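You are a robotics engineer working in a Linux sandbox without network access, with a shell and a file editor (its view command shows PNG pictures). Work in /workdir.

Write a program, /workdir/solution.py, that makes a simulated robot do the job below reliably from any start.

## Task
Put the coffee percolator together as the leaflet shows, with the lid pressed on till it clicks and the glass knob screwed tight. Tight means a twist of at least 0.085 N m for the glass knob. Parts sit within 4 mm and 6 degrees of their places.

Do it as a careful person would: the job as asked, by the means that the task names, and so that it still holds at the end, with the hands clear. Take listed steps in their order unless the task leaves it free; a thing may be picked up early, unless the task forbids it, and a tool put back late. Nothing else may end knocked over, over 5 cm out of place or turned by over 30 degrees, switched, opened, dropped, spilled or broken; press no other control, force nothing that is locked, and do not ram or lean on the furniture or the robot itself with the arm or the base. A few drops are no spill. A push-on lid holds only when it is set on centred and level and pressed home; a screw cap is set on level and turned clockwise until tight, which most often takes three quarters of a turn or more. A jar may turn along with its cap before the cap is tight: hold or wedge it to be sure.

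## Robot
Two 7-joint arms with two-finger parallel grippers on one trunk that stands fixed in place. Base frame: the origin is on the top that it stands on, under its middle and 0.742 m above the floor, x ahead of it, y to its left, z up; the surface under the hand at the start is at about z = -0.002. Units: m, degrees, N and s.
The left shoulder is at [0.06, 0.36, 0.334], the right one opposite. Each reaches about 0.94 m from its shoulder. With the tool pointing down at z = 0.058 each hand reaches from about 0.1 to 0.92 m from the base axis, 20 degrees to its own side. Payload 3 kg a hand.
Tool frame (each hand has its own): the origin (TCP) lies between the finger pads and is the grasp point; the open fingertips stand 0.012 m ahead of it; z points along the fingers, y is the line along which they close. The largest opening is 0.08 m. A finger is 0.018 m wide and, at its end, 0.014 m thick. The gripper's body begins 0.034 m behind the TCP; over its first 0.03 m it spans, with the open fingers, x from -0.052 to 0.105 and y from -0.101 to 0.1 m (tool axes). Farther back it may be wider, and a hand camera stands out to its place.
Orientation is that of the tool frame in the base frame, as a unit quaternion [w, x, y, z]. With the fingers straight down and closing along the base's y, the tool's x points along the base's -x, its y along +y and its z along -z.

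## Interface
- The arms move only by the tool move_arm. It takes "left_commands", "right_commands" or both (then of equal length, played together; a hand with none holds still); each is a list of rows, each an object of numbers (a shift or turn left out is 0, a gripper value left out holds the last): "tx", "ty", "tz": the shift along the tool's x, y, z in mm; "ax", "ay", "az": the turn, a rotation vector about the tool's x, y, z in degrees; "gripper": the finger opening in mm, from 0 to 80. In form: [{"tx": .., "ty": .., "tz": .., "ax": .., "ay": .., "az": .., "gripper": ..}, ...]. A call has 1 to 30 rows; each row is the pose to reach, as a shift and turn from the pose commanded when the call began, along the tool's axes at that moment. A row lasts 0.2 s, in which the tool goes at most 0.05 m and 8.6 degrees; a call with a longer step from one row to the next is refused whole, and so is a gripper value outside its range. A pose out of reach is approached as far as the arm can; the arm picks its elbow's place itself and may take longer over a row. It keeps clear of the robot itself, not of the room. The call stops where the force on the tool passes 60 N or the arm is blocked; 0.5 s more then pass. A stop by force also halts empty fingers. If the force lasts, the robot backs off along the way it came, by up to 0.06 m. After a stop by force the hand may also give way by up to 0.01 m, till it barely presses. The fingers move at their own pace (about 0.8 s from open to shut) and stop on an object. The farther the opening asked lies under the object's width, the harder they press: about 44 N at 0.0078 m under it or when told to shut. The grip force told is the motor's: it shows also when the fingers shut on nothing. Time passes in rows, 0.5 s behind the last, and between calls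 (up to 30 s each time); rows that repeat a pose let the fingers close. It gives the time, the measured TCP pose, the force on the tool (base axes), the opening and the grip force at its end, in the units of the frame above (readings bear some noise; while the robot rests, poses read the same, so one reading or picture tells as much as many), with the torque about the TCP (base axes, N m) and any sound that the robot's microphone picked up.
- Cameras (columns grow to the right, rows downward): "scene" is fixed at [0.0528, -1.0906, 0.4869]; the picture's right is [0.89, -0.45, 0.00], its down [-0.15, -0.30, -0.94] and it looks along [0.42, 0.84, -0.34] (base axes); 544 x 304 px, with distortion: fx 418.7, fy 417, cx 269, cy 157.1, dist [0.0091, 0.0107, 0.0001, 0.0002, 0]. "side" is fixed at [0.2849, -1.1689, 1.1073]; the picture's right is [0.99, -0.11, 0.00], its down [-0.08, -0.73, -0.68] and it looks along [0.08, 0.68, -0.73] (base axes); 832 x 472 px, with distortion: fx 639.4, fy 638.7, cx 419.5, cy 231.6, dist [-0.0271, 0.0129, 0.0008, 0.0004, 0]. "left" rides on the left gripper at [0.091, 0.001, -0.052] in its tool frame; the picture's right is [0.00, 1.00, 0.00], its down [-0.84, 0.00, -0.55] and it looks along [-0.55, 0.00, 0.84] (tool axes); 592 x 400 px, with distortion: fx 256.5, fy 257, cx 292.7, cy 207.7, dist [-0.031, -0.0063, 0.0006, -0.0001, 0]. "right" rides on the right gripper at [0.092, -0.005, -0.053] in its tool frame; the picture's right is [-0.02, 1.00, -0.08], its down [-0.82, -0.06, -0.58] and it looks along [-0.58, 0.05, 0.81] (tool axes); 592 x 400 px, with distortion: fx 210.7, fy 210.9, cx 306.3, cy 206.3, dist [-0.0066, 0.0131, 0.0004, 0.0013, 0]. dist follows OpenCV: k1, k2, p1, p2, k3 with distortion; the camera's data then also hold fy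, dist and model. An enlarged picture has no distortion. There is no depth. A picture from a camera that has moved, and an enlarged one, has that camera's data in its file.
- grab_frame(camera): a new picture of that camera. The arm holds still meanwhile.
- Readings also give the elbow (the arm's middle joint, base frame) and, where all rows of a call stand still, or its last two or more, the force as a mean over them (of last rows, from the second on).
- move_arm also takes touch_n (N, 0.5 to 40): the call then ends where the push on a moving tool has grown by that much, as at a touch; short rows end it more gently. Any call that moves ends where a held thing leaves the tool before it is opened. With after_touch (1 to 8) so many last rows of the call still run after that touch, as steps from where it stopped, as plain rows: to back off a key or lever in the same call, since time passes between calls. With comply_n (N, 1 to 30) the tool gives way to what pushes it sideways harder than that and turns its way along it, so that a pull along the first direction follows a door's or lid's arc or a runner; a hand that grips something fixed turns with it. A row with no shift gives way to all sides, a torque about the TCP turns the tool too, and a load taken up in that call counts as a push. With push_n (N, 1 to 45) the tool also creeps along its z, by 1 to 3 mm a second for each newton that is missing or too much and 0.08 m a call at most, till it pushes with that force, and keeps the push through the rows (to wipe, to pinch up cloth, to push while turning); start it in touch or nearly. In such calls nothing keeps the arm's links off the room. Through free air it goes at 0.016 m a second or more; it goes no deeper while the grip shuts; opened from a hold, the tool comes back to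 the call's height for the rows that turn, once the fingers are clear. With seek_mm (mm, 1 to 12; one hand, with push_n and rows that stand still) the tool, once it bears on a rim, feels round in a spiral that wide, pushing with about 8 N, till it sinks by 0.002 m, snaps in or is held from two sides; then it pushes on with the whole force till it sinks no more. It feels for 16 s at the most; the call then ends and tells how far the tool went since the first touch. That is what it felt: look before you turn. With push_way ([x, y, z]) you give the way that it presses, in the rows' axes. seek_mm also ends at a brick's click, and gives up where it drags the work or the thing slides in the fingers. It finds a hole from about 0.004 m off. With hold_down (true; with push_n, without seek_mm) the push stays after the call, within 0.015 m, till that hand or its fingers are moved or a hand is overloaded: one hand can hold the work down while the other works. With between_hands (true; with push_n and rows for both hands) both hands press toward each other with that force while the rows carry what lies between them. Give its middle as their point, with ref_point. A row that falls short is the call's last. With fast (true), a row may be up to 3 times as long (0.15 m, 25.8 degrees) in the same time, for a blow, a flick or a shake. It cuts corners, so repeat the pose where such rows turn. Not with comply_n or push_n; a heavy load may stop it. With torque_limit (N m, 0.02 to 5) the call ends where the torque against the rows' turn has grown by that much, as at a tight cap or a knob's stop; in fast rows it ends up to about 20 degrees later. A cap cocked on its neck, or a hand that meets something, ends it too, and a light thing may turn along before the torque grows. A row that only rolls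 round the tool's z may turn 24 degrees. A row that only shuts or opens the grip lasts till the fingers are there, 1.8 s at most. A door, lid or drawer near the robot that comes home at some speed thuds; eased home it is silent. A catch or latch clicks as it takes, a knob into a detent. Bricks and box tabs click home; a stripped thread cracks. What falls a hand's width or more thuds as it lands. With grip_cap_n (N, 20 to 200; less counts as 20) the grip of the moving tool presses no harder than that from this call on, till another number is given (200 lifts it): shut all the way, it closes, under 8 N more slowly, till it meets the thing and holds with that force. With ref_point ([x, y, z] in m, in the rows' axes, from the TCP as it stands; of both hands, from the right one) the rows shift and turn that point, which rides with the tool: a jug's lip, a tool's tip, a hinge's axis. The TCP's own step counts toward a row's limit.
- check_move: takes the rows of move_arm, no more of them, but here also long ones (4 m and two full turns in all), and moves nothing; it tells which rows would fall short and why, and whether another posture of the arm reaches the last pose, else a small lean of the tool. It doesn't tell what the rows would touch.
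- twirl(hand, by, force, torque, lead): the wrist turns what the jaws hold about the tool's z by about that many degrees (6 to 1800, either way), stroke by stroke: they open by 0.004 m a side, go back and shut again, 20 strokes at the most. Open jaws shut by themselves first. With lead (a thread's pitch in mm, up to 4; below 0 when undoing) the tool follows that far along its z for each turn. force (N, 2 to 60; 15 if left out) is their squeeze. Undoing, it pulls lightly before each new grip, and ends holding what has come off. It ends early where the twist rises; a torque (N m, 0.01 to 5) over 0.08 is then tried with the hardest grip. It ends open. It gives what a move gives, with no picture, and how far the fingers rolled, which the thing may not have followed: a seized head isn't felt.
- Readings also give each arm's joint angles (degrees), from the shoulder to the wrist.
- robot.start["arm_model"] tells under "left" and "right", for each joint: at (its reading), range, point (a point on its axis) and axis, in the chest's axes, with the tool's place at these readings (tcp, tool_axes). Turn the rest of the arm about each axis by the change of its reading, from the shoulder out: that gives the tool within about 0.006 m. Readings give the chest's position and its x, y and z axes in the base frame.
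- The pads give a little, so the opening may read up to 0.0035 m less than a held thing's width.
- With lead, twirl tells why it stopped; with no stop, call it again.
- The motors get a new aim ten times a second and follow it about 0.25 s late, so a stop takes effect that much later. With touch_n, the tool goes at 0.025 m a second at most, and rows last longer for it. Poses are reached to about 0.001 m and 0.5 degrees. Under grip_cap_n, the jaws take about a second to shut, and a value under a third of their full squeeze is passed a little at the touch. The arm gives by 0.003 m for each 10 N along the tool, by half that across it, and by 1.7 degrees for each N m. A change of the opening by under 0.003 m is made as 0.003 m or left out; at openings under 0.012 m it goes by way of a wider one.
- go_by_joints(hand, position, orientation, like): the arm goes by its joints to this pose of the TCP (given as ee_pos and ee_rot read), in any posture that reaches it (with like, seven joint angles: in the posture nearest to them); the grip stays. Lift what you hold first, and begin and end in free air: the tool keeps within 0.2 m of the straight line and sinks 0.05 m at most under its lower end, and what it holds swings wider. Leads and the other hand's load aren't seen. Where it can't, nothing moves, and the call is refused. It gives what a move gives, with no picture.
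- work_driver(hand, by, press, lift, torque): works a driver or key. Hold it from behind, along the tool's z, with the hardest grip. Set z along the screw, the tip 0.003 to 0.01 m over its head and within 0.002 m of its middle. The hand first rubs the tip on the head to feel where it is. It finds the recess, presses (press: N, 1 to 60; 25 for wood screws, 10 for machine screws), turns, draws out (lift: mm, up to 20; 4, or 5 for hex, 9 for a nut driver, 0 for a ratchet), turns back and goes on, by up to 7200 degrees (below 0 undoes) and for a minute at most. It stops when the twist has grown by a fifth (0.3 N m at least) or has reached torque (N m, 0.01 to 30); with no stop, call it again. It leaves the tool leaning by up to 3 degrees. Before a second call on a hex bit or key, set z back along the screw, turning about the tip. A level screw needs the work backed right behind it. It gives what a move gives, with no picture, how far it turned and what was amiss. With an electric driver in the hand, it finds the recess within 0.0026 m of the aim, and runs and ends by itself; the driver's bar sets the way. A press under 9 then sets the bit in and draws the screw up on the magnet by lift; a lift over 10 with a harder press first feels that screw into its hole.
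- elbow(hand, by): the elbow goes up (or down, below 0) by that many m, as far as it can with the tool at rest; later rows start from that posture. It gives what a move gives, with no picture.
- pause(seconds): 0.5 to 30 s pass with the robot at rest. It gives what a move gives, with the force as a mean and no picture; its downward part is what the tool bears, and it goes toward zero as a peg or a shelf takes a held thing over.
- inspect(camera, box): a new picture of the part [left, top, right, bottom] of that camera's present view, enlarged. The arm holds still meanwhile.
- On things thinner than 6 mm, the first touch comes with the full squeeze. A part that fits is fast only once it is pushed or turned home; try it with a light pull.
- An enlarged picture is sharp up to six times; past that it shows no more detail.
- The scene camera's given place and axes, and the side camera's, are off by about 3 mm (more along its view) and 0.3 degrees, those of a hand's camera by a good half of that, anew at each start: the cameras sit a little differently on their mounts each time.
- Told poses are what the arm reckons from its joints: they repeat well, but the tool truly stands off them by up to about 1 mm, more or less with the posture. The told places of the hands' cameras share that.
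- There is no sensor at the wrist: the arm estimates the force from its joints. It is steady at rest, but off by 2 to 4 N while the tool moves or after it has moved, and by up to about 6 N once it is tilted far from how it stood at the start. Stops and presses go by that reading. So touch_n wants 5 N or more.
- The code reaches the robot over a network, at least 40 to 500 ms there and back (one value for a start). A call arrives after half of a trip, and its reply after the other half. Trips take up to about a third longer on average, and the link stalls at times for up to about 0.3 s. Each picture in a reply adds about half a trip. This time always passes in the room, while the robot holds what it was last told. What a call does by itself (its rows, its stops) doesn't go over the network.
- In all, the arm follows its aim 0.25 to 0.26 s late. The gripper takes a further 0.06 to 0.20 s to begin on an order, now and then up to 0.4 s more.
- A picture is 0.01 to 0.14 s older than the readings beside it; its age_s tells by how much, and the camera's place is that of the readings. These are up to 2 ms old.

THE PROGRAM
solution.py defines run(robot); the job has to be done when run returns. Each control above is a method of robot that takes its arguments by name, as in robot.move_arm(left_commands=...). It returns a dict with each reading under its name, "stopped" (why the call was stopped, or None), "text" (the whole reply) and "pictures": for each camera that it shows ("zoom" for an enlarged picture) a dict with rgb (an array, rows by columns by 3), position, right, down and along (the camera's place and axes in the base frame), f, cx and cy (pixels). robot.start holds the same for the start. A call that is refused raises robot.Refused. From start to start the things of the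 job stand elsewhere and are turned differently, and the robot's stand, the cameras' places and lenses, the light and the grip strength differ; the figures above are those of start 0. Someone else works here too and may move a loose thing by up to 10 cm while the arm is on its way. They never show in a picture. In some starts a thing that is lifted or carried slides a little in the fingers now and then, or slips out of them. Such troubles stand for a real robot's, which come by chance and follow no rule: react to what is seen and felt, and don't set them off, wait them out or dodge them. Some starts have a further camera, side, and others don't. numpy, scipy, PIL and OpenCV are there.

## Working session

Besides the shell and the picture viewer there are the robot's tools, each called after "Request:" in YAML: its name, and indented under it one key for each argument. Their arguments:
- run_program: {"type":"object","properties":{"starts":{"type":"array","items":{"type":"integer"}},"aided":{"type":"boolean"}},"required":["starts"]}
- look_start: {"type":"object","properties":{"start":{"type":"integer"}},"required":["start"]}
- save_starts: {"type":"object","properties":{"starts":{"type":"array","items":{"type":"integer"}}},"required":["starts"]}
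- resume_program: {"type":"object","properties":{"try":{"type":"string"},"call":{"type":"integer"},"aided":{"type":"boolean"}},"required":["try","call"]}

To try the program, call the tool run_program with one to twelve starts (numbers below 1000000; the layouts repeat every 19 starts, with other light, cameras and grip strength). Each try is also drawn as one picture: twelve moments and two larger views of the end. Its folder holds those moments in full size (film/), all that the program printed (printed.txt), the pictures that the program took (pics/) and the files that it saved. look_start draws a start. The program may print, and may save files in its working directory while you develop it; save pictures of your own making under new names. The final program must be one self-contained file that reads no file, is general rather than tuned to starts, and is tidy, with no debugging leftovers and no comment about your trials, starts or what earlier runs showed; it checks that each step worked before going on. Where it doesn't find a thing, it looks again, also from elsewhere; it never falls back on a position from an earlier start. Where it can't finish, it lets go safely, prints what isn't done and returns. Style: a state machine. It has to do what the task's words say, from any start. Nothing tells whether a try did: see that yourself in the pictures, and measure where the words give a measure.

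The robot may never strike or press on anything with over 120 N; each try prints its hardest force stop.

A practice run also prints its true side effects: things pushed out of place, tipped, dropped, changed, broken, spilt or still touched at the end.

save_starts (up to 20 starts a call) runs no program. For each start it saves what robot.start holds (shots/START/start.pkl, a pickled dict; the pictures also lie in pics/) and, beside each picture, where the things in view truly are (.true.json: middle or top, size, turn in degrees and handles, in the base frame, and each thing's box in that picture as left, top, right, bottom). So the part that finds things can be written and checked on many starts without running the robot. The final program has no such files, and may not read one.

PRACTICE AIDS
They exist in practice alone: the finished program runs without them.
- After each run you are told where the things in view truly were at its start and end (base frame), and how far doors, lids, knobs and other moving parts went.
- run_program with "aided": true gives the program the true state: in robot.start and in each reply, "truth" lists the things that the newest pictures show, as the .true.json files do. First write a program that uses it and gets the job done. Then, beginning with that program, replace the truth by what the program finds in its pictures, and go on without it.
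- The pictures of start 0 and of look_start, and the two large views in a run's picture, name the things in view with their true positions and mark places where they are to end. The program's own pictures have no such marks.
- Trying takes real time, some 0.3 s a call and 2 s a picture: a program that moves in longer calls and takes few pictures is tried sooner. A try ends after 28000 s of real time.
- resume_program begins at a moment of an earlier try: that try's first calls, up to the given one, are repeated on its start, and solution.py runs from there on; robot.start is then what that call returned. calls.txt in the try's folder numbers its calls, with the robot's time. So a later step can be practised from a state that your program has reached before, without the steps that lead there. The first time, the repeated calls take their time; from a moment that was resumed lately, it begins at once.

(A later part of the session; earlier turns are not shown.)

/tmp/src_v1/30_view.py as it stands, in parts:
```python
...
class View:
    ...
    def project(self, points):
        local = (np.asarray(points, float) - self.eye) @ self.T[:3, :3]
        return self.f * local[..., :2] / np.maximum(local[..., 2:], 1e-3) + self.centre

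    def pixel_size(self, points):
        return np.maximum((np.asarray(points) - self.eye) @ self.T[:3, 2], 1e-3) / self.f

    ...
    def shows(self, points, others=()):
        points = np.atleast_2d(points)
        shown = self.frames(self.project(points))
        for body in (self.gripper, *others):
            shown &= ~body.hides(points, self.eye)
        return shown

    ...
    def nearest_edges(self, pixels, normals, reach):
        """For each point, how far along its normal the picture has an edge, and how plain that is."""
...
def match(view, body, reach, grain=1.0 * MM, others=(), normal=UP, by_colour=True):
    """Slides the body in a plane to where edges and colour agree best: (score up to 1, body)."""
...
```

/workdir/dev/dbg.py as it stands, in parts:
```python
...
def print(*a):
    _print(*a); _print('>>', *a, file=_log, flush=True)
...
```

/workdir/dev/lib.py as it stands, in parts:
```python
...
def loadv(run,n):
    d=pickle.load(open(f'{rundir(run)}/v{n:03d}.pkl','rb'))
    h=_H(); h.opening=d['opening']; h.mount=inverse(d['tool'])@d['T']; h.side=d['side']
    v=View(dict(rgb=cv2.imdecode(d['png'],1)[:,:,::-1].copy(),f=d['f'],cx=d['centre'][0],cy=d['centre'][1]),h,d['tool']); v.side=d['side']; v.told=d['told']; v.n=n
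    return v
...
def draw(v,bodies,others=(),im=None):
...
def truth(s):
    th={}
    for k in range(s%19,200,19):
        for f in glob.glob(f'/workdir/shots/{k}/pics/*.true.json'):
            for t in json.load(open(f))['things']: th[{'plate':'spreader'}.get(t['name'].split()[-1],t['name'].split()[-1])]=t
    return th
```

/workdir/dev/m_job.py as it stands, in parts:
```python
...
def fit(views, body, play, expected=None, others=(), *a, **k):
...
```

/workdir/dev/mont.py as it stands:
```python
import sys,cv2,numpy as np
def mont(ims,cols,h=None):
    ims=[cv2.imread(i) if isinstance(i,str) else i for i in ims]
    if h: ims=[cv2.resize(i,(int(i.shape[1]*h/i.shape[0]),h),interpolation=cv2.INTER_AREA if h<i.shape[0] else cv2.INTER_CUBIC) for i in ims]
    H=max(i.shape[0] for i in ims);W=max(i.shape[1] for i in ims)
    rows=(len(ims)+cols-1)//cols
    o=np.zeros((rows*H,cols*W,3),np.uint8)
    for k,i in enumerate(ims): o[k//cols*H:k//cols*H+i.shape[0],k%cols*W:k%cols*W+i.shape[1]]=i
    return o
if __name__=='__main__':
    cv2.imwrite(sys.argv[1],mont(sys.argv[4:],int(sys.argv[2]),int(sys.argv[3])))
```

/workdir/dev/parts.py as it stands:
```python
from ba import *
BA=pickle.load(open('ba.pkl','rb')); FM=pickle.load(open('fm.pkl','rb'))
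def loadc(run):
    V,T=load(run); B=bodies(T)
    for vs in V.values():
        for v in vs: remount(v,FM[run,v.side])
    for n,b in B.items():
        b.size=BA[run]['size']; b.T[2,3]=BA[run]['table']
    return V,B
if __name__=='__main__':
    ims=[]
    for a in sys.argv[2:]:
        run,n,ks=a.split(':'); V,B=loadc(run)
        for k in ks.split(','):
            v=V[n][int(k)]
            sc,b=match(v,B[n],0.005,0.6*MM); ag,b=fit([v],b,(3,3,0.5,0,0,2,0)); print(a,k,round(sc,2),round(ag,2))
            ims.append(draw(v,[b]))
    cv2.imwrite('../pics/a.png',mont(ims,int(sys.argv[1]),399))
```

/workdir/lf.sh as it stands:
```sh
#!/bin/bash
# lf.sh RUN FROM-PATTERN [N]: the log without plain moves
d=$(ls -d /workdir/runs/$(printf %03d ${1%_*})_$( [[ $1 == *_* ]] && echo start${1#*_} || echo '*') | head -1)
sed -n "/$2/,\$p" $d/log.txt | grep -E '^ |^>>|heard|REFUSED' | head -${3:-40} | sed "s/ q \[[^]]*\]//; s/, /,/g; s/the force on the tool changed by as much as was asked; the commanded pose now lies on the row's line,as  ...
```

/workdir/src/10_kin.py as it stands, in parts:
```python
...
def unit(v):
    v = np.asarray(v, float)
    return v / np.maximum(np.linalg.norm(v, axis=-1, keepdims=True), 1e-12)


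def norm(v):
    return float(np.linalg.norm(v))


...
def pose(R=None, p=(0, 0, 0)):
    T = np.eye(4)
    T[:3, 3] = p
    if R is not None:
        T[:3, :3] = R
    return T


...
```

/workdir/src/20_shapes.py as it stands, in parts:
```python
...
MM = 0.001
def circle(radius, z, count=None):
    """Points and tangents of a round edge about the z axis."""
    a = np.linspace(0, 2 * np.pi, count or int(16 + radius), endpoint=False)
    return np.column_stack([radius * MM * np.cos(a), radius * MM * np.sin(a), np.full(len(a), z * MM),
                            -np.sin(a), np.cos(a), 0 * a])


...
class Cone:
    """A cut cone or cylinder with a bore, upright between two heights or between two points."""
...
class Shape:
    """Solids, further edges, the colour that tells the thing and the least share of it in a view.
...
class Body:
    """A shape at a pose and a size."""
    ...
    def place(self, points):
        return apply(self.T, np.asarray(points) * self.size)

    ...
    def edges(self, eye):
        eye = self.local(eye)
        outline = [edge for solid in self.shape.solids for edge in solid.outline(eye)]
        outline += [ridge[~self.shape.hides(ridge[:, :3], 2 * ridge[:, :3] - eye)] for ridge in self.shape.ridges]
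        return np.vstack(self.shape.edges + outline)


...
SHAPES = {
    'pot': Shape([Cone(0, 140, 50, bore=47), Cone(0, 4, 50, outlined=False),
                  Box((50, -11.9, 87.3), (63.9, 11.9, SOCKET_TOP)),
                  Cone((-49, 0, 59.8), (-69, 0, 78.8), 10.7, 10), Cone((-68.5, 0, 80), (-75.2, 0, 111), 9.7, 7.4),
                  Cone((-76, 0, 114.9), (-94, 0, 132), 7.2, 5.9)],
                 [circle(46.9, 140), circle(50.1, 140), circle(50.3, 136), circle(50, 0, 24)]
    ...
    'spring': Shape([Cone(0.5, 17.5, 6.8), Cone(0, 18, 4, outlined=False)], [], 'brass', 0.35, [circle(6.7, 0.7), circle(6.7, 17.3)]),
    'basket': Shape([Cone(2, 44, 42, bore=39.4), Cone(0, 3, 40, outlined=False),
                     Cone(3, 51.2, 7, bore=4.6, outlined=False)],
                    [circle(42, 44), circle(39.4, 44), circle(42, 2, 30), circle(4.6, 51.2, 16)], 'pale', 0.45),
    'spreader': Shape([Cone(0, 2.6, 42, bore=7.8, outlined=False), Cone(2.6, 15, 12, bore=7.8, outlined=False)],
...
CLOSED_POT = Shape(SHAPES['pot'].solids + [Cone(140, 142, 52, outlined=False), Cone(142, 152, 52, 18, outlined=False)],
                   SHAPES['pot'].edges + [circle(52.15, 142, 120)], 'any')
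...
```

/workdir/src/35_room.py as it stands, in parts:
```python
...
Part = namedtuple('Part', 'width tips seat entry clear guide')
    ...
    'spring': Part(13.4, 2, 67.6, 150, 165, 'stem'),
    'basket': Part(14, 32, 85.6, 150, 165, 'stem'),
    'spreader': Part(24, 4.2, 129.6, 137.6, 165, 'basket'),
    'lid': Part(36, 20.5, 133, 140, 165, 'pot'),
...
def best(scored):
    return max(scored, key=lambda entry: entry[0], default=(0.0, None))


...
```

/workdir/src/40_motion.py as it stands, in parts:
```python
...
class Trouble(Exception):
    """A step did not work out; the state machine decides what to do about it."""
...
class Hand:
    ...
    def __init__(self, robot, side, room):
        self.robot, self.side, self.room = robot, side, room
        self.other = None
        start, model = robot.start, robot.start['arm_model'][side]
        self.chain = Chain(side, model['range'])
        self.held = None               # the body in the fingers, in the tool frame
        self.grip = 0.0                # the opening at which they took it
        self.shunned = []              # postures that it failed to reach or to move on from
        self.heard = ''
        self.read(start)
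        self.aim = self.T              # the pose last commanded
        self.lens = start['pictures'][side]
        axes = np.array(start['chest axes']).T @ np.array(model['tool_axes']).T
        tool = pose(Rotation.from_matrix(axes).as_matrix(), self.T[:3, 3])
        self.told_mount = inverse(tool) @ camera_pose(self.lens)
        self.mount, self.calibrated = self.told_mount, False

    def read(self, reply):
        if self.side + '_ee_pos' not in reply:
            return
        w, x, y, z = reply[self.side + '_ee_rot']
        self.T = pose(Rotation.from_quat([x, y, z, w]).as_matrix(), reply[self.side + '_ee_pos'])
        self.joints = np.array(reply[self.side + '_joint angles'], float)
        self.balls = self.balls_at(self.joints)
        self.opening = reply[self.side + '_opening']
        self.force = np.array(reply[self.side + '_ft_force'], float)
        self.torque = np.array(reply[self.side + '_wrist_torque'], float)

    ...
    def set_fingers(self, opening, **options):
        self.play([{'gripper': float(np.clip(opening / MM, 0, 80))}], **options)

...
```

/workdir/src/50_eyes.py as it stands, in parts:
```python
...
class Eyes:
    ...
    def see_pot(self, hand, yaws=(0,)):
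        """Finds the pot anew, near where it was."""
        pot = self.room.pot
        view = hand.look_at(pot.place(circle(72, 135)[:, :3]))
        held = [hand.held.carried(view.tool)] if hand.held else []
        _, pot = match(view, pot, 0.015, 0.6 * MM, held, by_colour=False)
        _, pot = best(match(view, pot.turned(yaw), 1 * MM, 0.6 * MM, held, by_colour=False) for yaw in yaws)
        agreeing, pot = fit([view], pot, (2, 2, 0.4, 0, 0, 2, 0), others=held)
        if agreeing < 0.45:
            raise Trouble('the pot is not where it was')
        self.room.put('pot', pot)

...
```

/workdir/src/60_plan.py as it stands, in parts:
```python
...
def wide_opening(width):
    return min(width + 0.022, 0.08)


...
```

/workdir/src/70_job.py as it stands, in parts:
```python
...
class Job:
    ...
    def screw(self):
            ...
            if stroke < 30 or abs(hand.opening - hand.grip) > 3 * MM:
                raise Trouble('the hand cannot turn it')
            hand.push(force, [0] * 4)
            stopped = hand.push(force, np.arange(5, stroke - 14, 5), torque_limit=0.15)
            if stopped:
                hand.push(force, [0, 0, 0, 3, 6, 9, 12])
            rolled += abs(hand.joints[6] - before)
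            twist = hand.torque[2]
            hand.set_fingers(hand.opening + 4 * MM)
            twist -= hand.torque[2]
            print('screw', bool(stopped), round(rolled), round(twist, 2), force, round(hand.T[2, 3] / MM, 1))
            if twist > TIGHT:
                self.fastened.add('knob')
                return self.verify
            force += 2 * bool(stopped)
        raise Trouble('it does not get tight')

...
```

```bash
cd /workdir && cat dev/lib.py dev/dbg.py dev/f.py dev/dims.py; ls runs | tail -5; ./lf.sh 23_5 "approach basket" 40
```

```text
import glob,pickle,sys,json,time,re
sys.path.insert(0,'/workdir/dev')
from mont import mont
exec(compile(''.join(open(f).read() for f in sorted(glob.glob('/workdir/src/*.py'))),'/workdir/solution.py','exec'))
np.set_printoptions(precision=4,suppress=True,linewidth=200)
def rundir(n):
    a=str(n).split('_'); return sorted(glob.glob(f'/workdir/runs/{int(a[0]):03d}_'+('start'+a[1] if len(a)>1 else '*')))[0]
class _H: pass
def loadv(run,n):
    d=pickle.load(open(f'{rundir(run)}/v{n:03d}.pkl','rb'))
    h=_H(); h.opening=d['opening']; h.mount=inverse(d['tool'])@d['T']; h.side=d['side']
    v=View(dict(rgb=cv2.imdecode(d['png'],1)[:,:,::-1].copy(),f=d['f'],cx=d['centre'][0],cy=d['centre'][1]),h,d['tool']); v.side=d['side']; v.told=d['told']; v.n=n
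    return v
def bgr(v): return v.rgb[:,:,::-1].copy()
if __name__=='__main__':
    cv2.imwrite('/workdir/pics/a.png',mont([bgr(loadv(sys.argv[1],int(n))) for n in sys.argv[4:]],int(sys.argv[2]),int(sys.argv[3])))
def draw(v,bodies,others=(),im=None):
    im=bgr(v) if im is None else im
    for b in bodies:
        P,px,n=v.edges_of(b,[o for o in others if o is not b])
        if not len(P): continue
        g=v.pixel_size(b.place(P)); off,pl=v.nearest_edges(px,n,max(2,0.5*MM/np.median(g)))
        ok=(pl>0.15)&(np.abs(off)<np.maximum(0.45*MM/g,1.3))
        for p,k in zip(px,ok): cv2.circle(im,tuple(np.round(p*8).astype(int)),12,(0,255,0) if k else (0,0,255),-1,cv2.LINE_AA,3)
    return im
def remount(v,m):
    v.T=v.tool@m; v.eye=v.T[:3,3]; return v
def truth(s):
    th={}
    for k in range(s%19,200,19):
        for f in glob.glob(f'/workdir/shots/{k}/pics/*.true.json'):
            for t in json.load(open(f))['things']: th[{'plate':'spreader'}.get(t['name'].split()[-1],t['name'].split()[-1])]=t
    return th

# ---- development hooks (not part of the final program)
import pickle as _pk, time as _time, os as _os
np.set_printoptions(precision=4, suppress=True, linewidth=200)
_n = [0]
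_log = open('log.txt', 'w')
_print = print
def print(*a):
    _print(*a); _print('>>', *a, file=_log, flush=True)
def dlog(*a):
    _print(*a, file=_log, flush=True)
_look = Hand.look_at
def _look_at(self, *a, **k):
    v = _look(self, *a, **k)
    _n[0] += 1
    v.n = _n[0]
    _pk.dump(dict(png=cv2.imencode('.png', v.rgb[:, :, ::-1])[1], f=v.f, centre=v.centre, tool=v.tool, T=v.T, opening=self.opening, side=self.side, told=self.told_mount, things={n: (b.T, b.size) for n, b in self.room.things.items()}, table=self.room.table), open('v%03d.pkl' % _n[0], 'wb'))

    return v
Hand.look_at = _look_at
class _Rob:
    def __init__(s, r): s.r = r; s.start = r.start; s.Refused = r.Refused; s.k = 0; s.truth = {t['name']: t for t in r.start.get('truth') or []}
    def __getattr__(s, name):
        def f(**kw):
            s.k += 1
            side = kw.get('hand') or kw.get('camera') or ('left' if 'left_commands' in kw else 'right')
            try:
                o = getattr(s.r, name)(**kw)
            except s.Refused as e:
                dlog(s.k, name, side, 'REFUSED', e); raise
            for t in o.get('truth') or []: s.truth[t['name']] = t
            if name == 'inspect': return o
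            extra = [l for l in o['text'].split('\n') if not l.startswith(('left_', 'right_', 'chest', 't:')) and 'joints allow' not in l]
            opts = {k: v for k, v in kw.items() if k not in ('hand', 'position', 'orientation', 'like', 'left_commands', 'right_commands')}
            if side + '_ee_pos' in o:
                dq = (' dq%.1f' % np.abs(np.array(o[side + '_joint angles']) - kw['like']).max()) if 'like' in kw else ''
                dlog(s.k, name[:4], side[0], 't', o['t'], o[side + '_ee_pos'], 'F', o[side + '_ft_force'], 'Mz', o[side + '_wrist_torque'][2], 'op', o[side + '_opening'], o[side + '_gripper_force'], 'q', [int(x) for x in o[side + '_joint angles']], dq, opts or '', extra or '')
            else:
                dlog(s.k, name, side, extra)
            return o
        return f
from lib import *
ims=[]
for a in sys.argv[3:]:
    if '_' in a: run=a; continue
    d=rundir(run); n=int(a)
    ims.append(cv2.imread(f'{d}/f{n:03d}.jpg') if n>0 and glob.glob(f'{d}/f{n:03d}.jpg') else bgr(loadv(run,abs(n))))
cv2.imwrite('/workdir/pics/a.png',mont(ims,int(sys.argv[1]),int(sys.argv[2])))
from parts import *
DATA={r:loadc(r) for r in RUNS}
def fitdims(name,make,p0,reaches=(1.5,1,0.7,0.5,0.5),prior=2.,yaw=2):
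    p=np.array(p0,float); items=[]
    for run,(V,B) in DATA.items():
        if name not in V: continue
        b0=Body(make(p),B[name].T,B[name].size)
        bs=[match(v,b0,0.004,0.6*MM)[1] for v in V[name]]
        b=b0.at(pose(b0.T[:3,:3],np.median([x.T[:3,3] for x in bs],0)))
        items.append([V[name],b])
    for reach in reaches:
        S=make(p); Sn=[make(p+0.001*(np.arange(len(p))==i)) for i in range(len(p))]
        Hh=np.eye(len(p))/prior**2; g=-(p-p0)/prior**2; ags=[]
        for it in items:
            vs,b=it; b.shape=S
            _,b=fit(vs,b,(3,3,0.4,0,0,yaw,0),reaches=(1.5,1,1)); it[1]=b
            for v in vs:
                ag,bv=fit([v],b,(.4,.4,.3,0,0,0,0),reaches=(1,.7,.5)); ags.append(ag)
                E0=bv.edges(v.eye); P=bv.place(E0[:,:3]); px=v.project(P)
                tg=v.project(bv.place(E0[:,:3]+1e-4*E0[:,3:]))-px; nr=unit(tg[:,::-1]*(1,-1)); gr=v.pixel_size(P)
                k=v.shows(P,[bv])&(np.linalg.norm(tg,axis=1)*gr>0.015*MM)
                span=max(reach*MM/np.median(gr),2); off,pl=v.nearest_edges(px,nr,span)
                try: J=np.column_stack([((v.project(bv.place(Body(s,bv.T,bv.size).edges(v.eye)[:,:3]))-px)*nr).sum(1)/0.001 for s in Sn])
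                except ValueError: continue
                w=k*pl/(1+(off/(0.5*span))**2)**2
                Jv=np.column_stack([((v.project(P+1e-5*e)-px)*nr).sum(1)/0.01 for e in np.eye(3)])
                A=J.T@(J*w[:,None]); Bm=J.T@(Jv*w[:,None]); C=np.linalg.inv(Jv.T@(Jv*w[:,None])+np.eye(3)*20)
                Hh+=A-Bm@C@Bm.T; g+=J.T@(off*w)-Bm@C@(Jv.T@(off*w))
        p+=np.linalg.solve(Hh,g); print(name,reach,round(np.mean(ags),3),p.round(2))
    return p
if __name__=='__main__':
  if 'pot' in sys.argv:
    def pot(p):
        return Shape([Cone(0, 140, 50, bore=47), Cone(0, 3, 50, outlined=False),
                  Box((p[0], -p[1], p[2]), (p[3], p[1], p[4])),
                  Cone((-49, 0, p[5]), (-71, 0, p[6]), p[7], p[8]), Cone((p[9], 0, 80), (p[10], 0, 111), p[11], p[12]),
                  Cone((-79, 0, p[13]), (-92, 0, p[14]), p[15], p[16])],
                 [circle(p[17], 140,60), circle(p[18], 140,60), circle(50.3, p[19]), circle(50, 0, 24),
                  line((p[20],-8,p[4]),(p[20],8,p[4])),line((p[21],-8,p[4]),(p[21],8,p[4])),line((54,p[22],p[4]),(60,p[22],p[4]),3),line((54,-p[22],p[4]),(60,-p[22],p[4]),3)],'teal')
    fitdims('pot',pot,[49.8,11.8,87,63.8,114,56,79,9,8,-71.5,-78,8,7,113,129,7,5.5,47,50.1,136,53.1,60.7,8.8],(3,2,1.5,1,.7,.5))
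  if 'rest' in sys.argv:
    fitdims('stem',lambda p: Shape([Cone(0, 3, 28, outlined=False), Cone(3, 12, 28, 4.5), Cone(12, 143, p[0]),
                   Cone(143, 146, 4, 2.6, outlined=False), Cone(62, 64, 7.5, outlined=False)],
                  [circle(p[1], p[2],40), circle(p[3], p[4], 16), circle(p[5], p[6], 16)], 'pale', 0.45),[4,28,3,7.5,64,2.6,146],(1,.7,.5),0.3,0)
    fitdims('basket',lambda p: Shape([Cone(2, 44, 42, bore=39.5), Cone(0, 3, 40, outlined=False),
                     Cone(3, 50, 7, bore=4.8, outlined=False)],
                    [circle(p[0], p[1],50), circle(p[2], p[1],50), circle(42, p[3], 30), circle(p[4], p[5], 16)], 'pale', 0.45),[42,44,39.5,2,4.8,51],(1.5,1,.7,.5),0.5,0)
    fitdims('spreader',lambda p: Shape([Cone(0, 3, 42, bore=7.8, outlined=False), Cone(3, 13, 11.5, bore=7.8, outlined=False)],
                      [circle(p[0], p[1],50), circle(p[2], p[3],24),circle(p[4],p[5],24)], 'pale'),[42,3,7.8,14.5,11.5,15],(1.5,1,.7,.5),0.5,0)
    fitdims('lid',lambda p:Shape([Cone(0, 7, 46.2, bore=42, outlined=False), Cone(7, 9, 52, bore=42, outlined=False),
                  Cone(9, 19, 52, 18, bore=13.8, outlined=False), Cone(19, 31, 18, bore=13.8, outlined=False)],
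                 [circle(p[0], p[1],60), circle(p[2], p[3],30), circle(p[4],p[5],30),circle(p[6],p[7],30)], 'teal'),[52,9,18,33,13.8,32,18,19],(1.5,1,.7,.5),0.5,0)
    fitdims('knob',lambda p:Shape([Cone(0, 8, 13), Cone(8, 22, p[0], p[1]), Cone(22, 30, p[1], p[2]), Cone(30, 34, p[2], p[3])],
                  [circle(p[0], p[4],34), circle(p[1],p[5],34)], 'pale'),[18,17,11,2,8,22],(1.5,1,.7,.5),1,0)
    fitdims('handle',lambda p:Shape([Box((-p[0], -p[1], 0), (p[0], p[1], p[2]), p[3]),
                     Box((p[4], -p[5], p[6]), (-7, p[5], p[7]), p[3]),
                     Box((p[8], -p[9], p[10]), (p[11], p[9], p[6]))], [], 'black', 0.5),[10,10,101.5,3,-43,9,87.5,101.5,-43,8,57.5,-37],(1.5,1,.7,.5),1)
  if 'kh' in sys.argv:
    fitdims('knob',lambda p:Shape([Cone(0, 8, 13), Cone(8, 22, p[0], p[1]), Cone(22, 30, p[1], p[2]), Cone(30, 34, p[2], p[3])],
                  [circle(p[0], 8,34)], 'pale',ridges=[circle(p[1],22,34),circle(p[2],30,30),circle(p[3],34,12)]),[18,17,12,3],(1.5,1,1,1,.7,.5),2,0)
    fitdims('handle',lambda p:Shape([Box((-p[0], -p[1], 0), (p[0], p[1], p[2]), p[3]),
                     Box((p[4], -p[5], p[6]), (-7, p[5], p[7]), p[3]),
                     Box((p[8], -p[9], p[10]), (p[11], p[9], p[6]))], [], 'black', 0.5),[10,10,101.5,3,-42.5,9,87.5,101.5,-42.5,8,57.5,-36.5],(1.5,1.5,1,1,1,1,1,.7,.7,.7,.5),2)
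020_start3
021_start3
022_start3
023_start3
023_start5
 take basket v34 ag 0.51 at [447.5 -212.4 -9.8] d [-0.1 0.2 0.3] yaw 2.7 s 0.978
 take basket v35 ag 0.48 at [448. -211.3 -11.8] d [0.5 1.1 -2.] yaw 2.7 s 0.988
>> basket: the basket is not between the fingers
 see_pot pot v36 ag 0.12 at [356.7 -28.3 -10.8] d [-0.2 -2.3 0.1] yaw 31.7 s 0.977
>> the pot is not where it was
 search pot v37..52 8 score 0.57 (([348.,-23., 56.]),'tilt 0 yaw -138') cpu 3
 see_pot pot v53 ag 0.21 at [348.4 -20.5 -12.5] d [0.1 0.4 0.] yaw -174.3 s 0.977
>> basket: the pot is not where it was
 see_pot pot v54 ag 0.21 at [348.4 -20.4 -12.6] d [0.1 0.4 -0.] yaw -147.5 s 0.977
>> the pot is not where it was
 search pot v55..70 8 score 0.53 (([347.,-18., 59.]),'tilt 0 yaw 133') cpu 3
 see_pot pot v71 ag 0.22 at [348.9 -20.6 -9.] d [0.2 -0.2 -0.] yaw -175.2 s 0.977
>> basket: the pot is not where it was
 see_pot pot v72 ag 0.22 at [348.9 -20.6 -9.] d [0.2 -0.1 0.] yaw -172.2 s 0.977
>> the pot is not where it was
 search pot v73..88 8 score 0.63 (([347.,-24., 58.]),'tilt 0 yaw -136') cpu 2
 see_pot pot v89 ag 0.21 at [348.9 -21.2 -10.1] d [0.2 0.2 -0.] yaw -175.4 s 0.977
>> basket: the pot is not where it was
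 see_pot pot v90 ag 0.23 at [348.9 -21.1 -10.] d [0.2 0.3 0.] yaw -174.8 s 0.977
>> the pot is not where it was
 search pot v91..106 8 score 0.48 (([348.,-25., 60.]),'tilt 0 yaw -136') cpu 3
 see_pot pot v107 ag 0.22 at [349.2 -21. -8.6] d [0.1 -0. -0.] yaw -175.7 s 0.977
>> basket: the pot is not where it was
>> Not done: basket,spreader,lid,knob,handle not put on.
```

```bash
cd /workdir && ./lf.sh 23_3 "approach basket" 24; cd dev; python3 f.py 2 400 23_5 -34 -35 23_3 -34 -35
```

```text
 take basket v34 ag 0.89 at [201. 260.9 -3.7] d [-0.3 0.4 -0.1] yaw 2.0 s 1.001
 take basket v35 ag 0.84 at [201.2 260.6 -3.2] d [0.2 -0.3 0.5] yaw 2.0 s 0.997
 see_held basket v36 ag 0.80 at [347. -153.8 187.1] d [0.1 -0.1 0.] tilt 0.1 yaw 78.5 s 0.997
 see_pot pot v37 ag 0.96 at [275.9 -82.8 -3.1] d [0.6 -0.3 0.5] yaw -101.8 s 1.002
 see_seat stem v38 ag 1.00 at [275.3 -82.5 1.] d [-0.7 0.3 0.1] yaw -101.8 s 1.002
 height basket 84.9
 see_pot pot v39 ag 0.99 at [276.7 -83.3 -3.4] d [-0.1 -0.1 -0.3] yaw -101.8 s 1.002
 see_seated basket v40 ag 0.95 at [276. -82.2 82.1] d [-0.7 1.1 -0.3] tilt 0.2 yaw -101.7 s 0.999
 seated basket True true ([0.275,-0.083,0.109],164.0,0)
 take spreader v41 ag 0.89 at [345.6 118.7 -2.5] d [0.6 -1. -1.2] yaw 3.7 s 0.995
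 take spreader v42 ag 0.92 at [345.8 118.4 -3.] d [0.2 -0.3 -0.5] yaw 3.7 s 1.000
 see_held spreader v43 ag 0.97 at [370.7 -49.2 187.] d [0. -0.2 0.1] tilt 0.1 yaw -21.6 s 0.998
 see_pot pot v44 ag 0.99 at [275.9 -83.9 -3.] d [0.2 0.2 0.4] yaw -101.8 s 1.002
 see_seat basket v45 ag 0.94 at [276.5 -81.2 82.6] d [0.7 2.7 -0.1] tilt 0.7 yaw -101.8 s 1.002
 height spreader 131.5
 see_pot pot v46 ag 1.00 at [276.3 -83.9 -3.6] d [-0. -0.2 -0.6] yaw -101.6 s 1.002
 see_seated spreader v47 ag 0.94 at [276.2 -82.7 124.6] d [-0.1 1.2 -1.6] tilt 0.1 yaw -101.6 s 1.000
 seated spreader True true ([0.276,-0.083,0.133],41.0,0)
 take lid v48 ag 0.99 at [433.2 -263.4 -2.9] d [0.2 -0.6 -0.6] yaw 1.2 s 0.999
 take lid v49 ag 0.95 at [433.2 -263.4 -2.8] d [-0. 0.1 0.1] yaw 1.2 s 0.999
 see_held lid v50 ag 0.94 at [375.8 -83.7 187.] d [0.1 0. 0.] yaw 18.4 s 0.998
 see_pot pot v51 ag 0.98 at [275.8 -83.8 -3.4] d [0. 0. 0.2] yaw -101.6 s 1.002
 height lid 134.6
163 move l t 226.4 [0.2761,-0.0844,0.1619] F [-1.0,1.8,19.0] Mz -0.04 op 0.0355 29.5 {'push_n': 20,'push_way': [-0.0007294309015564973,-0.001395225477
```

View /workdir/pics/a.png

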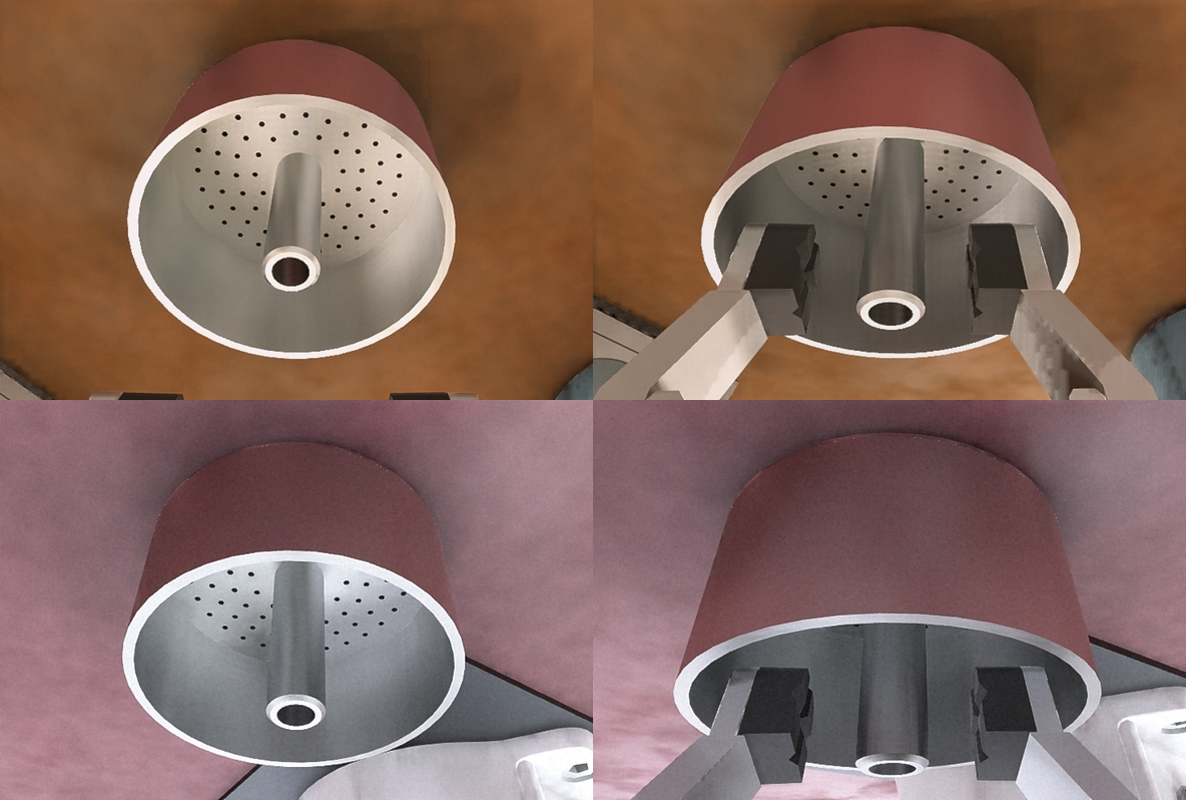

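```bash
cd /workdir/dev && cat > dims.py <<'EOF'
from lib import *
def fitdims(make,p0,groups,reaches=(1.5,1,0.7,0.5,0.5),prior=1.,play=(2,2,1,0,0,0,0)):
    """groups: [views, T, size, others]"""
    p=np.array(p0,float); items=[[vs,Body(make(p),T,s),oth] for vs,T,s,oth in groups]
    for reach in reaches:
        S=make(p); Sn=[make(p+0.001*(np.arange(len(p))==i)) for i in range(len(p))]
        Hh=np.eye(len(p))/prior**2; g=-(p-p0)/prior**2; ags=[]
        for it in items:
            vs,b,oth=it; b.shape=S
            _,b=fit(vs,b,play,others=oth,reach=1); it[1]=b
            for v in vs:
                ag,bv=fit([v],b,(.3,.3,.3,0,0,0,0),others=oth,reach=0.7); ags.append(ag)
                E0=bv.edges(v.eye); P=bv.place(E0[:,:3]); px=v.project(P)
                tg=v.project(bv.place(E0[:,:3]+1e-4*E0[:,3:]))-px; nr=unit(tg[:,::-1]*(1,-1)); gr=v.pixel_size(P)
                k=v.shows(P,[bv,*oth])&(np.linalg.norm(tg,axis=1)*gr>0.015*MM)
                span=max(reach*MM/np.median(gr),2); off,pl=v.nearest_edges(px,nr,span)
                try: J=np.column_stack([((v.project(bv.place(Body(s,bv.T,bv.size).edges(v.eye)[:,:3]))-px)*nr).sum(1)/0.001 for s in Sn])
                except ValueError: continue
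                w=k*pl/(1+(off/(0.6*span))**2)**2
                Jv=np.column_stack([((v.project(P+1e-5*e)-px)*nr).sum(1)/0.01 for e in np.eye(3)])
                A=J.T@(J*w[:,None]); Bm=J.T@(Jv*w[:,None]); C=np.linalg.inv(Jv.T@(Jv*w[:,None])+np.eye(3)*5)
                Hh+=A-Bm@C@Bm.T; g+=J.T@(off*w)-Bm@C@(Jv.T@(off*w))
        p+=np.linalg.solve(Hh,g); print(reach,np.round(ags,2),p.round(2))
    return p,items
if __name__=='__main__':
    mk=lambda p: Shape([Cone(2.5, 44, 42, bore=39.4), Cone(0, 3, 40, outlined=False),
                     Cone(3, 51, p[7], bore=4.6)],
                    [circle(p[0], 44), circle(p[1], 44), circle(42, p[2], 30), circle(p[3], p[4], 16), circle(p[5],p[6],16)], 'pal', 0.45)
    G=[([loadv('23_3',34),loadv('23_3',35)],pose(p=(.2012,.2606,-.0032)),1.002,[]),
       ([loadv('23_5',34),loadv('23_5',35)],pose(p=(.4475,-.2124,-.0098)),.977,[]),
       ([loadv('23_3',40)],pose(p=(.276,-.0822,.0821)),1.002,[Body(SHAPES['pot'],pose(p=(.2767,-.0833,-.0034)),1.002),Body(SHAPES['stem'],pose(p=(.2753,-.0825,.001)),1.002)])]
    p0=[42,39.4,2.5,4.6,52,7,51,7]
    v=G[1][0][0]; b=Body(mk(p0),G[1][1],.977)
    for gr in (0.3,0.6): 
        sc,bb=match(v,b,0.012,gr*MM,by_colour=False); print(sc,bb.T[:3,3])
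    G[1]=(G[1][0],bb.T,.977,[])
    p,items=fitdims(mk,p0,G)
    cv2.imwrite('/workdir/pics/a.png',mont([draw(v,[b],o) for vs,b,o in items for v in vs][:4],2,400))
    for vs,b,o in items: print(b.T[:3,3])
EOF
python3 dims.py; grep -i basket ../runs/023_start5/*.txt | head -3 | cut -c1-200; python3 -c "
from lib import *
print(truth(5)['basket'], truth(3)['basket'])"
```

```text
0.47977190166573946 [ 0.4473 -0.2127 -0.0098]
0.6495700701286918 [ 0.4472 -0.213  -0.0098]
1.5 [0.82 0.86 0.58 0.56 0.95] [42.03 39.46  3.21  4.54 52.32  7.06 51.26  7.2 ]
1 [0.84 0.86 0.58 0.69 0.95] [42.06 39.46  3.53  4.52 52.52  7.06 51.44  7.2 ]
0.7 [0.85 0.86 0.63 0.7  0.95] [42.06 39.45  3.67  4.54 52.73  7.08 51.56  7.2 ]
0.5 [0.85 0.83 0.69 0.7  0.95] [42.06 39.44  3.73  4.55 52.83  7.09 51.66  7.21]
0.5 [0.85 0.83 0.91 0.73 0.96] [42.05 39.43  3.8   4.55 52.86  7.1  51.71  7.21]
[ 0.2009  0.261  -0.0037]
[ 0.4471 -0.2126 -0.0107]
[ 0.2756 -0.0823  0.0807]
../runs/023_start5/log.txt:   search basket v2..18 1 score 0.68 (array([ 446., -212.,   12.]), 'tilt 0 yaw 3') cpu 1
../runs/023_start5/log.txt:== approach basket call 89
../runs/023_start5/log.txt:== take basket call 94
{'name': 'coffee basket', 'centre': [0.447, -0.212, 0.016], 'size': [0.082, 0.082, 0.051], 'yaw': 36.0, 'tilt': 0, 'foot_top_z': [-0.01, 0.041], 'box': [-17, 122, 14, 172]} {'name': 'coffee basket', 'centre': [0.201, 0.26, 0.024], 'size': [0.084, 0.084, 0.052], 'yaw': 87.0, 'tilt': 0, 'foot_top_z': [-0.002, 0.049]}
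```

View /workdir/pics/a.png

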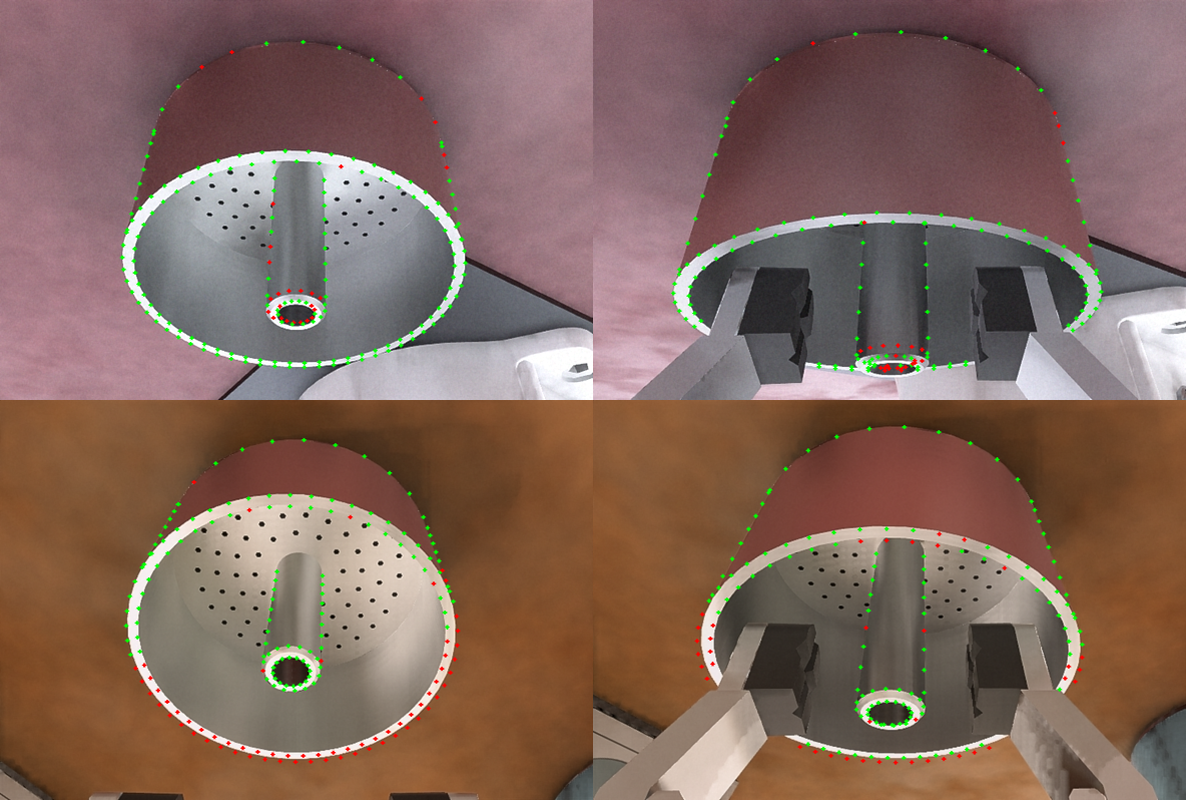

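```bash
cd /workdir/dev && python3 - <<'EOF'
from dims import *
mk=lambda p: Shape([Cone(2.5, p[4], 42, bore=39.4), Cone(0, 3, 40, outlined=False),
                 Cone(3, 51, p[7], bore=4.6)],
                [circle(p[0], p[4],58), circle(p[1], p[4],55), circle(42, p[2], 30), circle(p[3], 52, 16), circle(p[5],p[6],16)], 'pal', 0.45)
G=[([loadv('23_3',34),loadv('23_3',35)],pose(p=(.2012,.2606,-.0018)),1.002,[]),
   ([loadv('23_5',34),loadv('23_5',35)],pose(p=(.4471,-.2126,-.0098)),.977,[]),
   ([loadv('23_3',40)],pose(p=(.276,-.0822,.0821)),1.002,[Body(SHAPES['pot'],pose(p=(.2767,-.0833,-.0034)),1.002),Body(SHAPES['stem'],pose(p=(.2753,-.0825,.001)),1.002)])]
p0=[42,39.4,2.,4.55,42,7,51,7.1]
p,items=fitdims(mk,p0,G)
cv2.imwrite('/workdir/pics/a.png',mont([draw(v,[b],o) for vs,b,o in items for v in vs][:4],2,400))
for vs,b,o in items: print(b.T[:3,3])
EOF
grep -h -i -E "spreader|basket|spring|stem|lid|knob" ../runs/015*/result* 2>/dev/null | head; ls ../runs/015* | grep -v -E '^(v|f|s)[0-9]'
```

```text
1.5 [0.94 0.95 0.97 0.97 0.97] [42.04 39.43  1.9   4.57 41.97  7.19 50.97  7.19]
1 [0.94 0.95 0.97 0.97 0.96] [42.04 39.42  1.93  4.57 41.97  7.22 51.    7.2 ]
0.7 [0.94 0.95 0.97 0.98 0.96] [42.03 39.42  1.96  4.56 41.98  7.22 51.    7.2 ]
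0.5 [0.94 0.96 0.97 0.98 0.97] [42.03 39.41  1.96  4.56 41.98  7.22 50.99  7.2 ]
0.5 [0.94 0.95 0.97 0.98 0.96] [42.02 39.41  1.97  4.56 41.98  7.22 50.99  7.2 ]
[ 0.2009  0.2609 -0.0016]
[ 0.4473 -0.2124 -0.01  ]
[ 0.2757 -0.0823  0.0829]
../runs/015_start3:
calls.txt
film
film.png
log.txt
pics
printed.txt
solution.py

../runs/015_start5:
calls.txt
film
film.png
log.txt
pics
printed.txt
solution.py
```

```bash
cd /workdir && python3 - <<'EOF'
import re
def sub(f,a,b):
    s=open(f).read(); assert s.count(a)==1,(f,a,s.count(a)); open(f,'w').write(s.replace(a,b))
sub('src/20_shapes.py',"""    'basket': Shape([Cone(2, 44, 42, bore=39.4), Cone(0, 3, 40, outlined=False),
                     Cone(3, 51.2, 7, bore=4.6, outlined=False)],
                    [circle(42, 44), circle(39.4, 44), circle(42, 2, 30), circle(4.6, 51.2, 16)], 'pale', 0.45),""",
"""    'basket': Shape([Cone(2, 42, 42, bore=39.4), Cone(0, 3, 40, outlined=False), Cone(3, 51, 7.2, bore=4.55)],
                    [circle(42, 42), circle(39.4, 42), circle(42, 2, 30), circle(7.2, 51, 16), circle(4.55, 52, 16)],
                    'pale', 0.45),""")
sub('src/35_room.py',"'basket': Part(14, 32,","'basket': Part(14.4, 32,")
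sub('src/35_room.py',"Part(24, 4.2, 129.6,","Part(24, 4.2, 127.6,")
sub('src/60_plan.py',"min(width + 0.022, 0.08)","min(width + 0.015, 0.08)")
sub('src/40_motion.py',"""        self.force = np.array""","""        self.squeezing = reply[self.side + '_gripper_force'] > 4
        self.force = np.array""")
sub('src/40_motion.py',"""        self.held = None
        self.set_fingers(self.opening + 0.012)
""","""        self.held = None
        if self.squeezing:
            self.set_fingers(self.opening + 0.012)
""")
sub('src/50_eyes.py',"""        _, pot = match(view, pot, 0.015, 0.6 * MM, held, by_colour=False)
""","""        shapes = {pot.shape, CLOSED_POT if 'spreader' in self.room.seated else pot.shape}
        _, pot = best(match(view, Body(shape, pot.T, pot.size), 0.015, 0.6 * MM, held, by_colour=False) for shape in shapes)
""")
sub('src/50_eyes.py',"""        if agreeing < 0.45:
            raise Trouble('the pot is not""","""        if agreeing < 0.4:
            raise Trouble('the pot is not""")
sub('src/70_job.py',"""            hand.set_fingers(hand.opening + 4 * MM)
            twist -= hand.torque[2]""","""            hand.set_fingers(hand.opening + 8 * MM)
            twist -= hand.torque[2]""")
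EOF
cat > /workdir/dev/sub.py <<'EOF'
def sub(f,a,b):
    import glob
    f=glob.glob('/workdir/src/%s*.py'%f)[0] if not '/' in f else f
    s=open(f).read(); assert s.count(a)==1,(f,a,s.count(a)); open(f,'w').write(s.replace(a,b))
EOF
grep -n "op 0.0" runs/023_start3/log.txt | awk '{for(i=1;i<=NF;i++) if($i=="op") print $(i+1),$(i+2)}' | uniq | tr '\n' ';' | cut -c1-1500; ./build.sh dev/m_job.py
```

```text
0.0801 0.1;0.0801 0.0;0.0801 0.1;0.0801 0.2;0.0801 0.0;0.0801 0.1;0.0801 0.0;0.0801 0.1;0.0801 0.0;0.0801 0.1;0.0801 0.2;0.0304 0.1;0.0304 0.0;0.0801 0.1;0.0304 0.0;0.0304 0.1;0.008 39.6;0.008 39.0;0.0078 39.8;0.0801 0.1;0.0078 39.0;0.0078 39.6;0.0078 39.2;0.0199 0.1;0.0199 0.0;0.0801 0.1;0.0359 0.2;0.0359 0.1;0.0801 0.1;0.0359 0.1;0.0359 0.0;0.0122 28.6;0.0122 28.7;0.0122 28.3;0.0801 0.1;0.0122 29.1;0.0122 28.7;0.0122 29.0;0.0241 0.0;0.0241 0.2;0.0801 0.2;0.0241 0.1;0.0241 0.0;0.0357 0.0;0.0357 0.1;0.0357 0.0;0.0357 0.1;0.0143 28.4;0.0143 28.3;0.0143 28.9;0.0143 28.5;0.0143 28.8;0.0143 28.1;0.0143 28.5;0.0141 28.4;0.0141 28.2;0.0262 0.2;0.0262 0.1;0.0262 0.0;0.0462 0.1;0.0462 0.0;0.0262 0.1;0.0462 0.1;0.0462 0.2;0.023 27.5;0.023 26.9;0.023 26.6;0.023 27.1;0.0262 0.0;0.023 27.1;0.023 27.0;0.023 26.7;0.0228 26.6;0.0347 0.1;0.0347 0.0;0.0262 0.0;0.0576 0.1;0.0576 0.0;0.0262 0.0;0.0576 0.1;0.0576 0.0;0.0355 29.1;0.0355 28.8;0.0355 28.9;0.0262 0.1;0.0355 29.2;0.0355 29.1;0.0355 28.5;0.0355 28.9;0.0355 29.5;0.0476 0.2;0.0476 0.0;0.0262 0.2;0.0597 0.0;0.0597 0.1;0.0796 0.0;0.0796 0.1;0.0262 0.0;0.0796 0.0;0.0801 0.0;0.0796 0.2;0.0801 0.1;0.0796 0.0;0.0801 0.0;0.0796 0.0;0.0801 0.1;0.0801 0.0;0.0796 0.0;0.0796 0.1;0.0796 0.0;0.0801 0.1;0.0801 0.0;0.0796 0.1;0.0801 0.0;0.0796 0.0;0.0801 0.1;0.0796 0.0;0.0801 0.1;0.0796 0.1;0.0801 0.1;0.0801 0.0;0.0801 0.1;0.0796 0.2;0.0796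 0.1;0.0796 0.0;0.0796 0.1;0.0801 0.0;0.0796 0.1;0.0801 0.0;0.0796 0.1;0.0801 0.0;0.0796 0.0;0.0801 0.0;0.0796 0.
2002 solution.py
```

Request:
run_program:
  starts: [3,5]
  aided: true

```text
start 3: the program ran to its end; ended at 410 s after 273 calls; force stops 0; side effects: none; picture: runs/024_start3/film.png
truly, at the start (base frame, m): percolator pot middle [0.279, -0.068, 0.067], turned -102.0 degrees; pump stem middle [0.35, 0.415, 0.07], turned 77.0 degrees; brass spring middle [0.474, 0.103, 0.007], turned 152.0 degrees; coffee basket middle [0.201, 0.26, 0.024], turned 87.0 degrees; spreader plate middle [0.346, 0.118, 0.005], turned 64.0 degrees; pot handle middle [0.503, -0.096, 0.048], turned -2.0 degrees; pot lid middle [0.433, -0.263, 0.014], turned -116.0 degrees; glass knob middle [0.303, -0.207, 0.015], turned 77.0 degrees; leaflet middle [0.667, -0.196, 0.121], turned -91.0 degrees; handle block middle [0.325, -0.331, 0.015], turned -132.0 degrees
truly, at the end (base frame, m): percolator pot middle [0.29, -0.079, 0.067], turned -124.0 degrees; pump stem middle [0.28, -0.092, 0.074], turned 73.0 degrees; brass spring middle [0.281, -0.092, 0.074], turned 82.0 degrees; coffee basket middle [0.281, -0.092, 0.109], turned 121.0 degrees; spreader plate middle [0.28, -0.092, 0.133], turned 29.0 degrees; pot handle middle [0.236, -0.158, 0.076], turned -124.0 degrees; pot lid middle [0.281, -0.092, 0.147], turned -121.0 degrees; glass knob middle [0.281, -0.092, 0.173], turned 178.0 degrees
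screw False 133 -0.03 12 181.3
screw False 266 0.01 12 179.8
screw False 399 -0.01 12 178.2
screw True 486 0.0 12 176.2
screw True 577 0.07 14 175.7
screw True 607 0.03 16 175.7
screw True 629 0.26 18 173.4
The percolator is put together.

start 5: the program ran to its end; ended at 381 s after 282 calls; force stops 0; side effects: none; picture: runs/024_start5/film.png
truly, at the start (base frame, m): percolator pot middle [0.361, -0.023, 0.059], turned -75.0 degrees; pump stem middle [0.438, 0.156, 0.062], turned 177.0 degrees; brass spring middle [0.22, -0.096, -0.001], turned -19.0 degrees; coffee basket middle [0.447, -0.212, 0.016], turned 36.0 degrees; spreader plate middle [0.475, 0.248, -0.002], turned 85.0 degrees; pot handle middle [0.221, -0.204, 0.04], turned 71.0 degrees; pot lid middle [0.234, 0.201, 0.007], turned 95.0 degrees; glass knob middle [0.472, 0.039, 0.007], turned 93.0 degrees; leaflet middle [0.696, -0.31, 0.117], turned -85.0 degrees; handle block middle [0.423, -0.471, 0.007], turned 135.0 degrees
truly, at the end (base frame, m): percolator pot middle [0.386, -0.036, 0.059], turned -150.0 degrees; pump stem middle [0.372, -0.044, 0.066], turned 88.0 degrees; brass spring middle [0.372, -0.044, 0.066], turned -86.0 degrees; coffee basket middle [0.373, -0.044, 0.1], turned -16.0 degrees; spreader plate middle [0.372, -0.043, 0.123], turned -63.0 degrees; pot handle middle [0.305, -0.083, 0.067], turned -150.0 degrees; pot lid middle [0.372, -0.044, 0.136], turned -16.0 degrees; glass knob middle [0.372, -0.044, 0.165], turned -154.0 degrees
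basket: the basket is not where it was
screw True 27 -0.01 12 170.9
screw True 128 0.02 14 168.6
screw True 156 -0.01 16 167.0
screw True 172 0.07 18 164.6
screw True 248 0.27 20 163.1
The percolator is put together.
```

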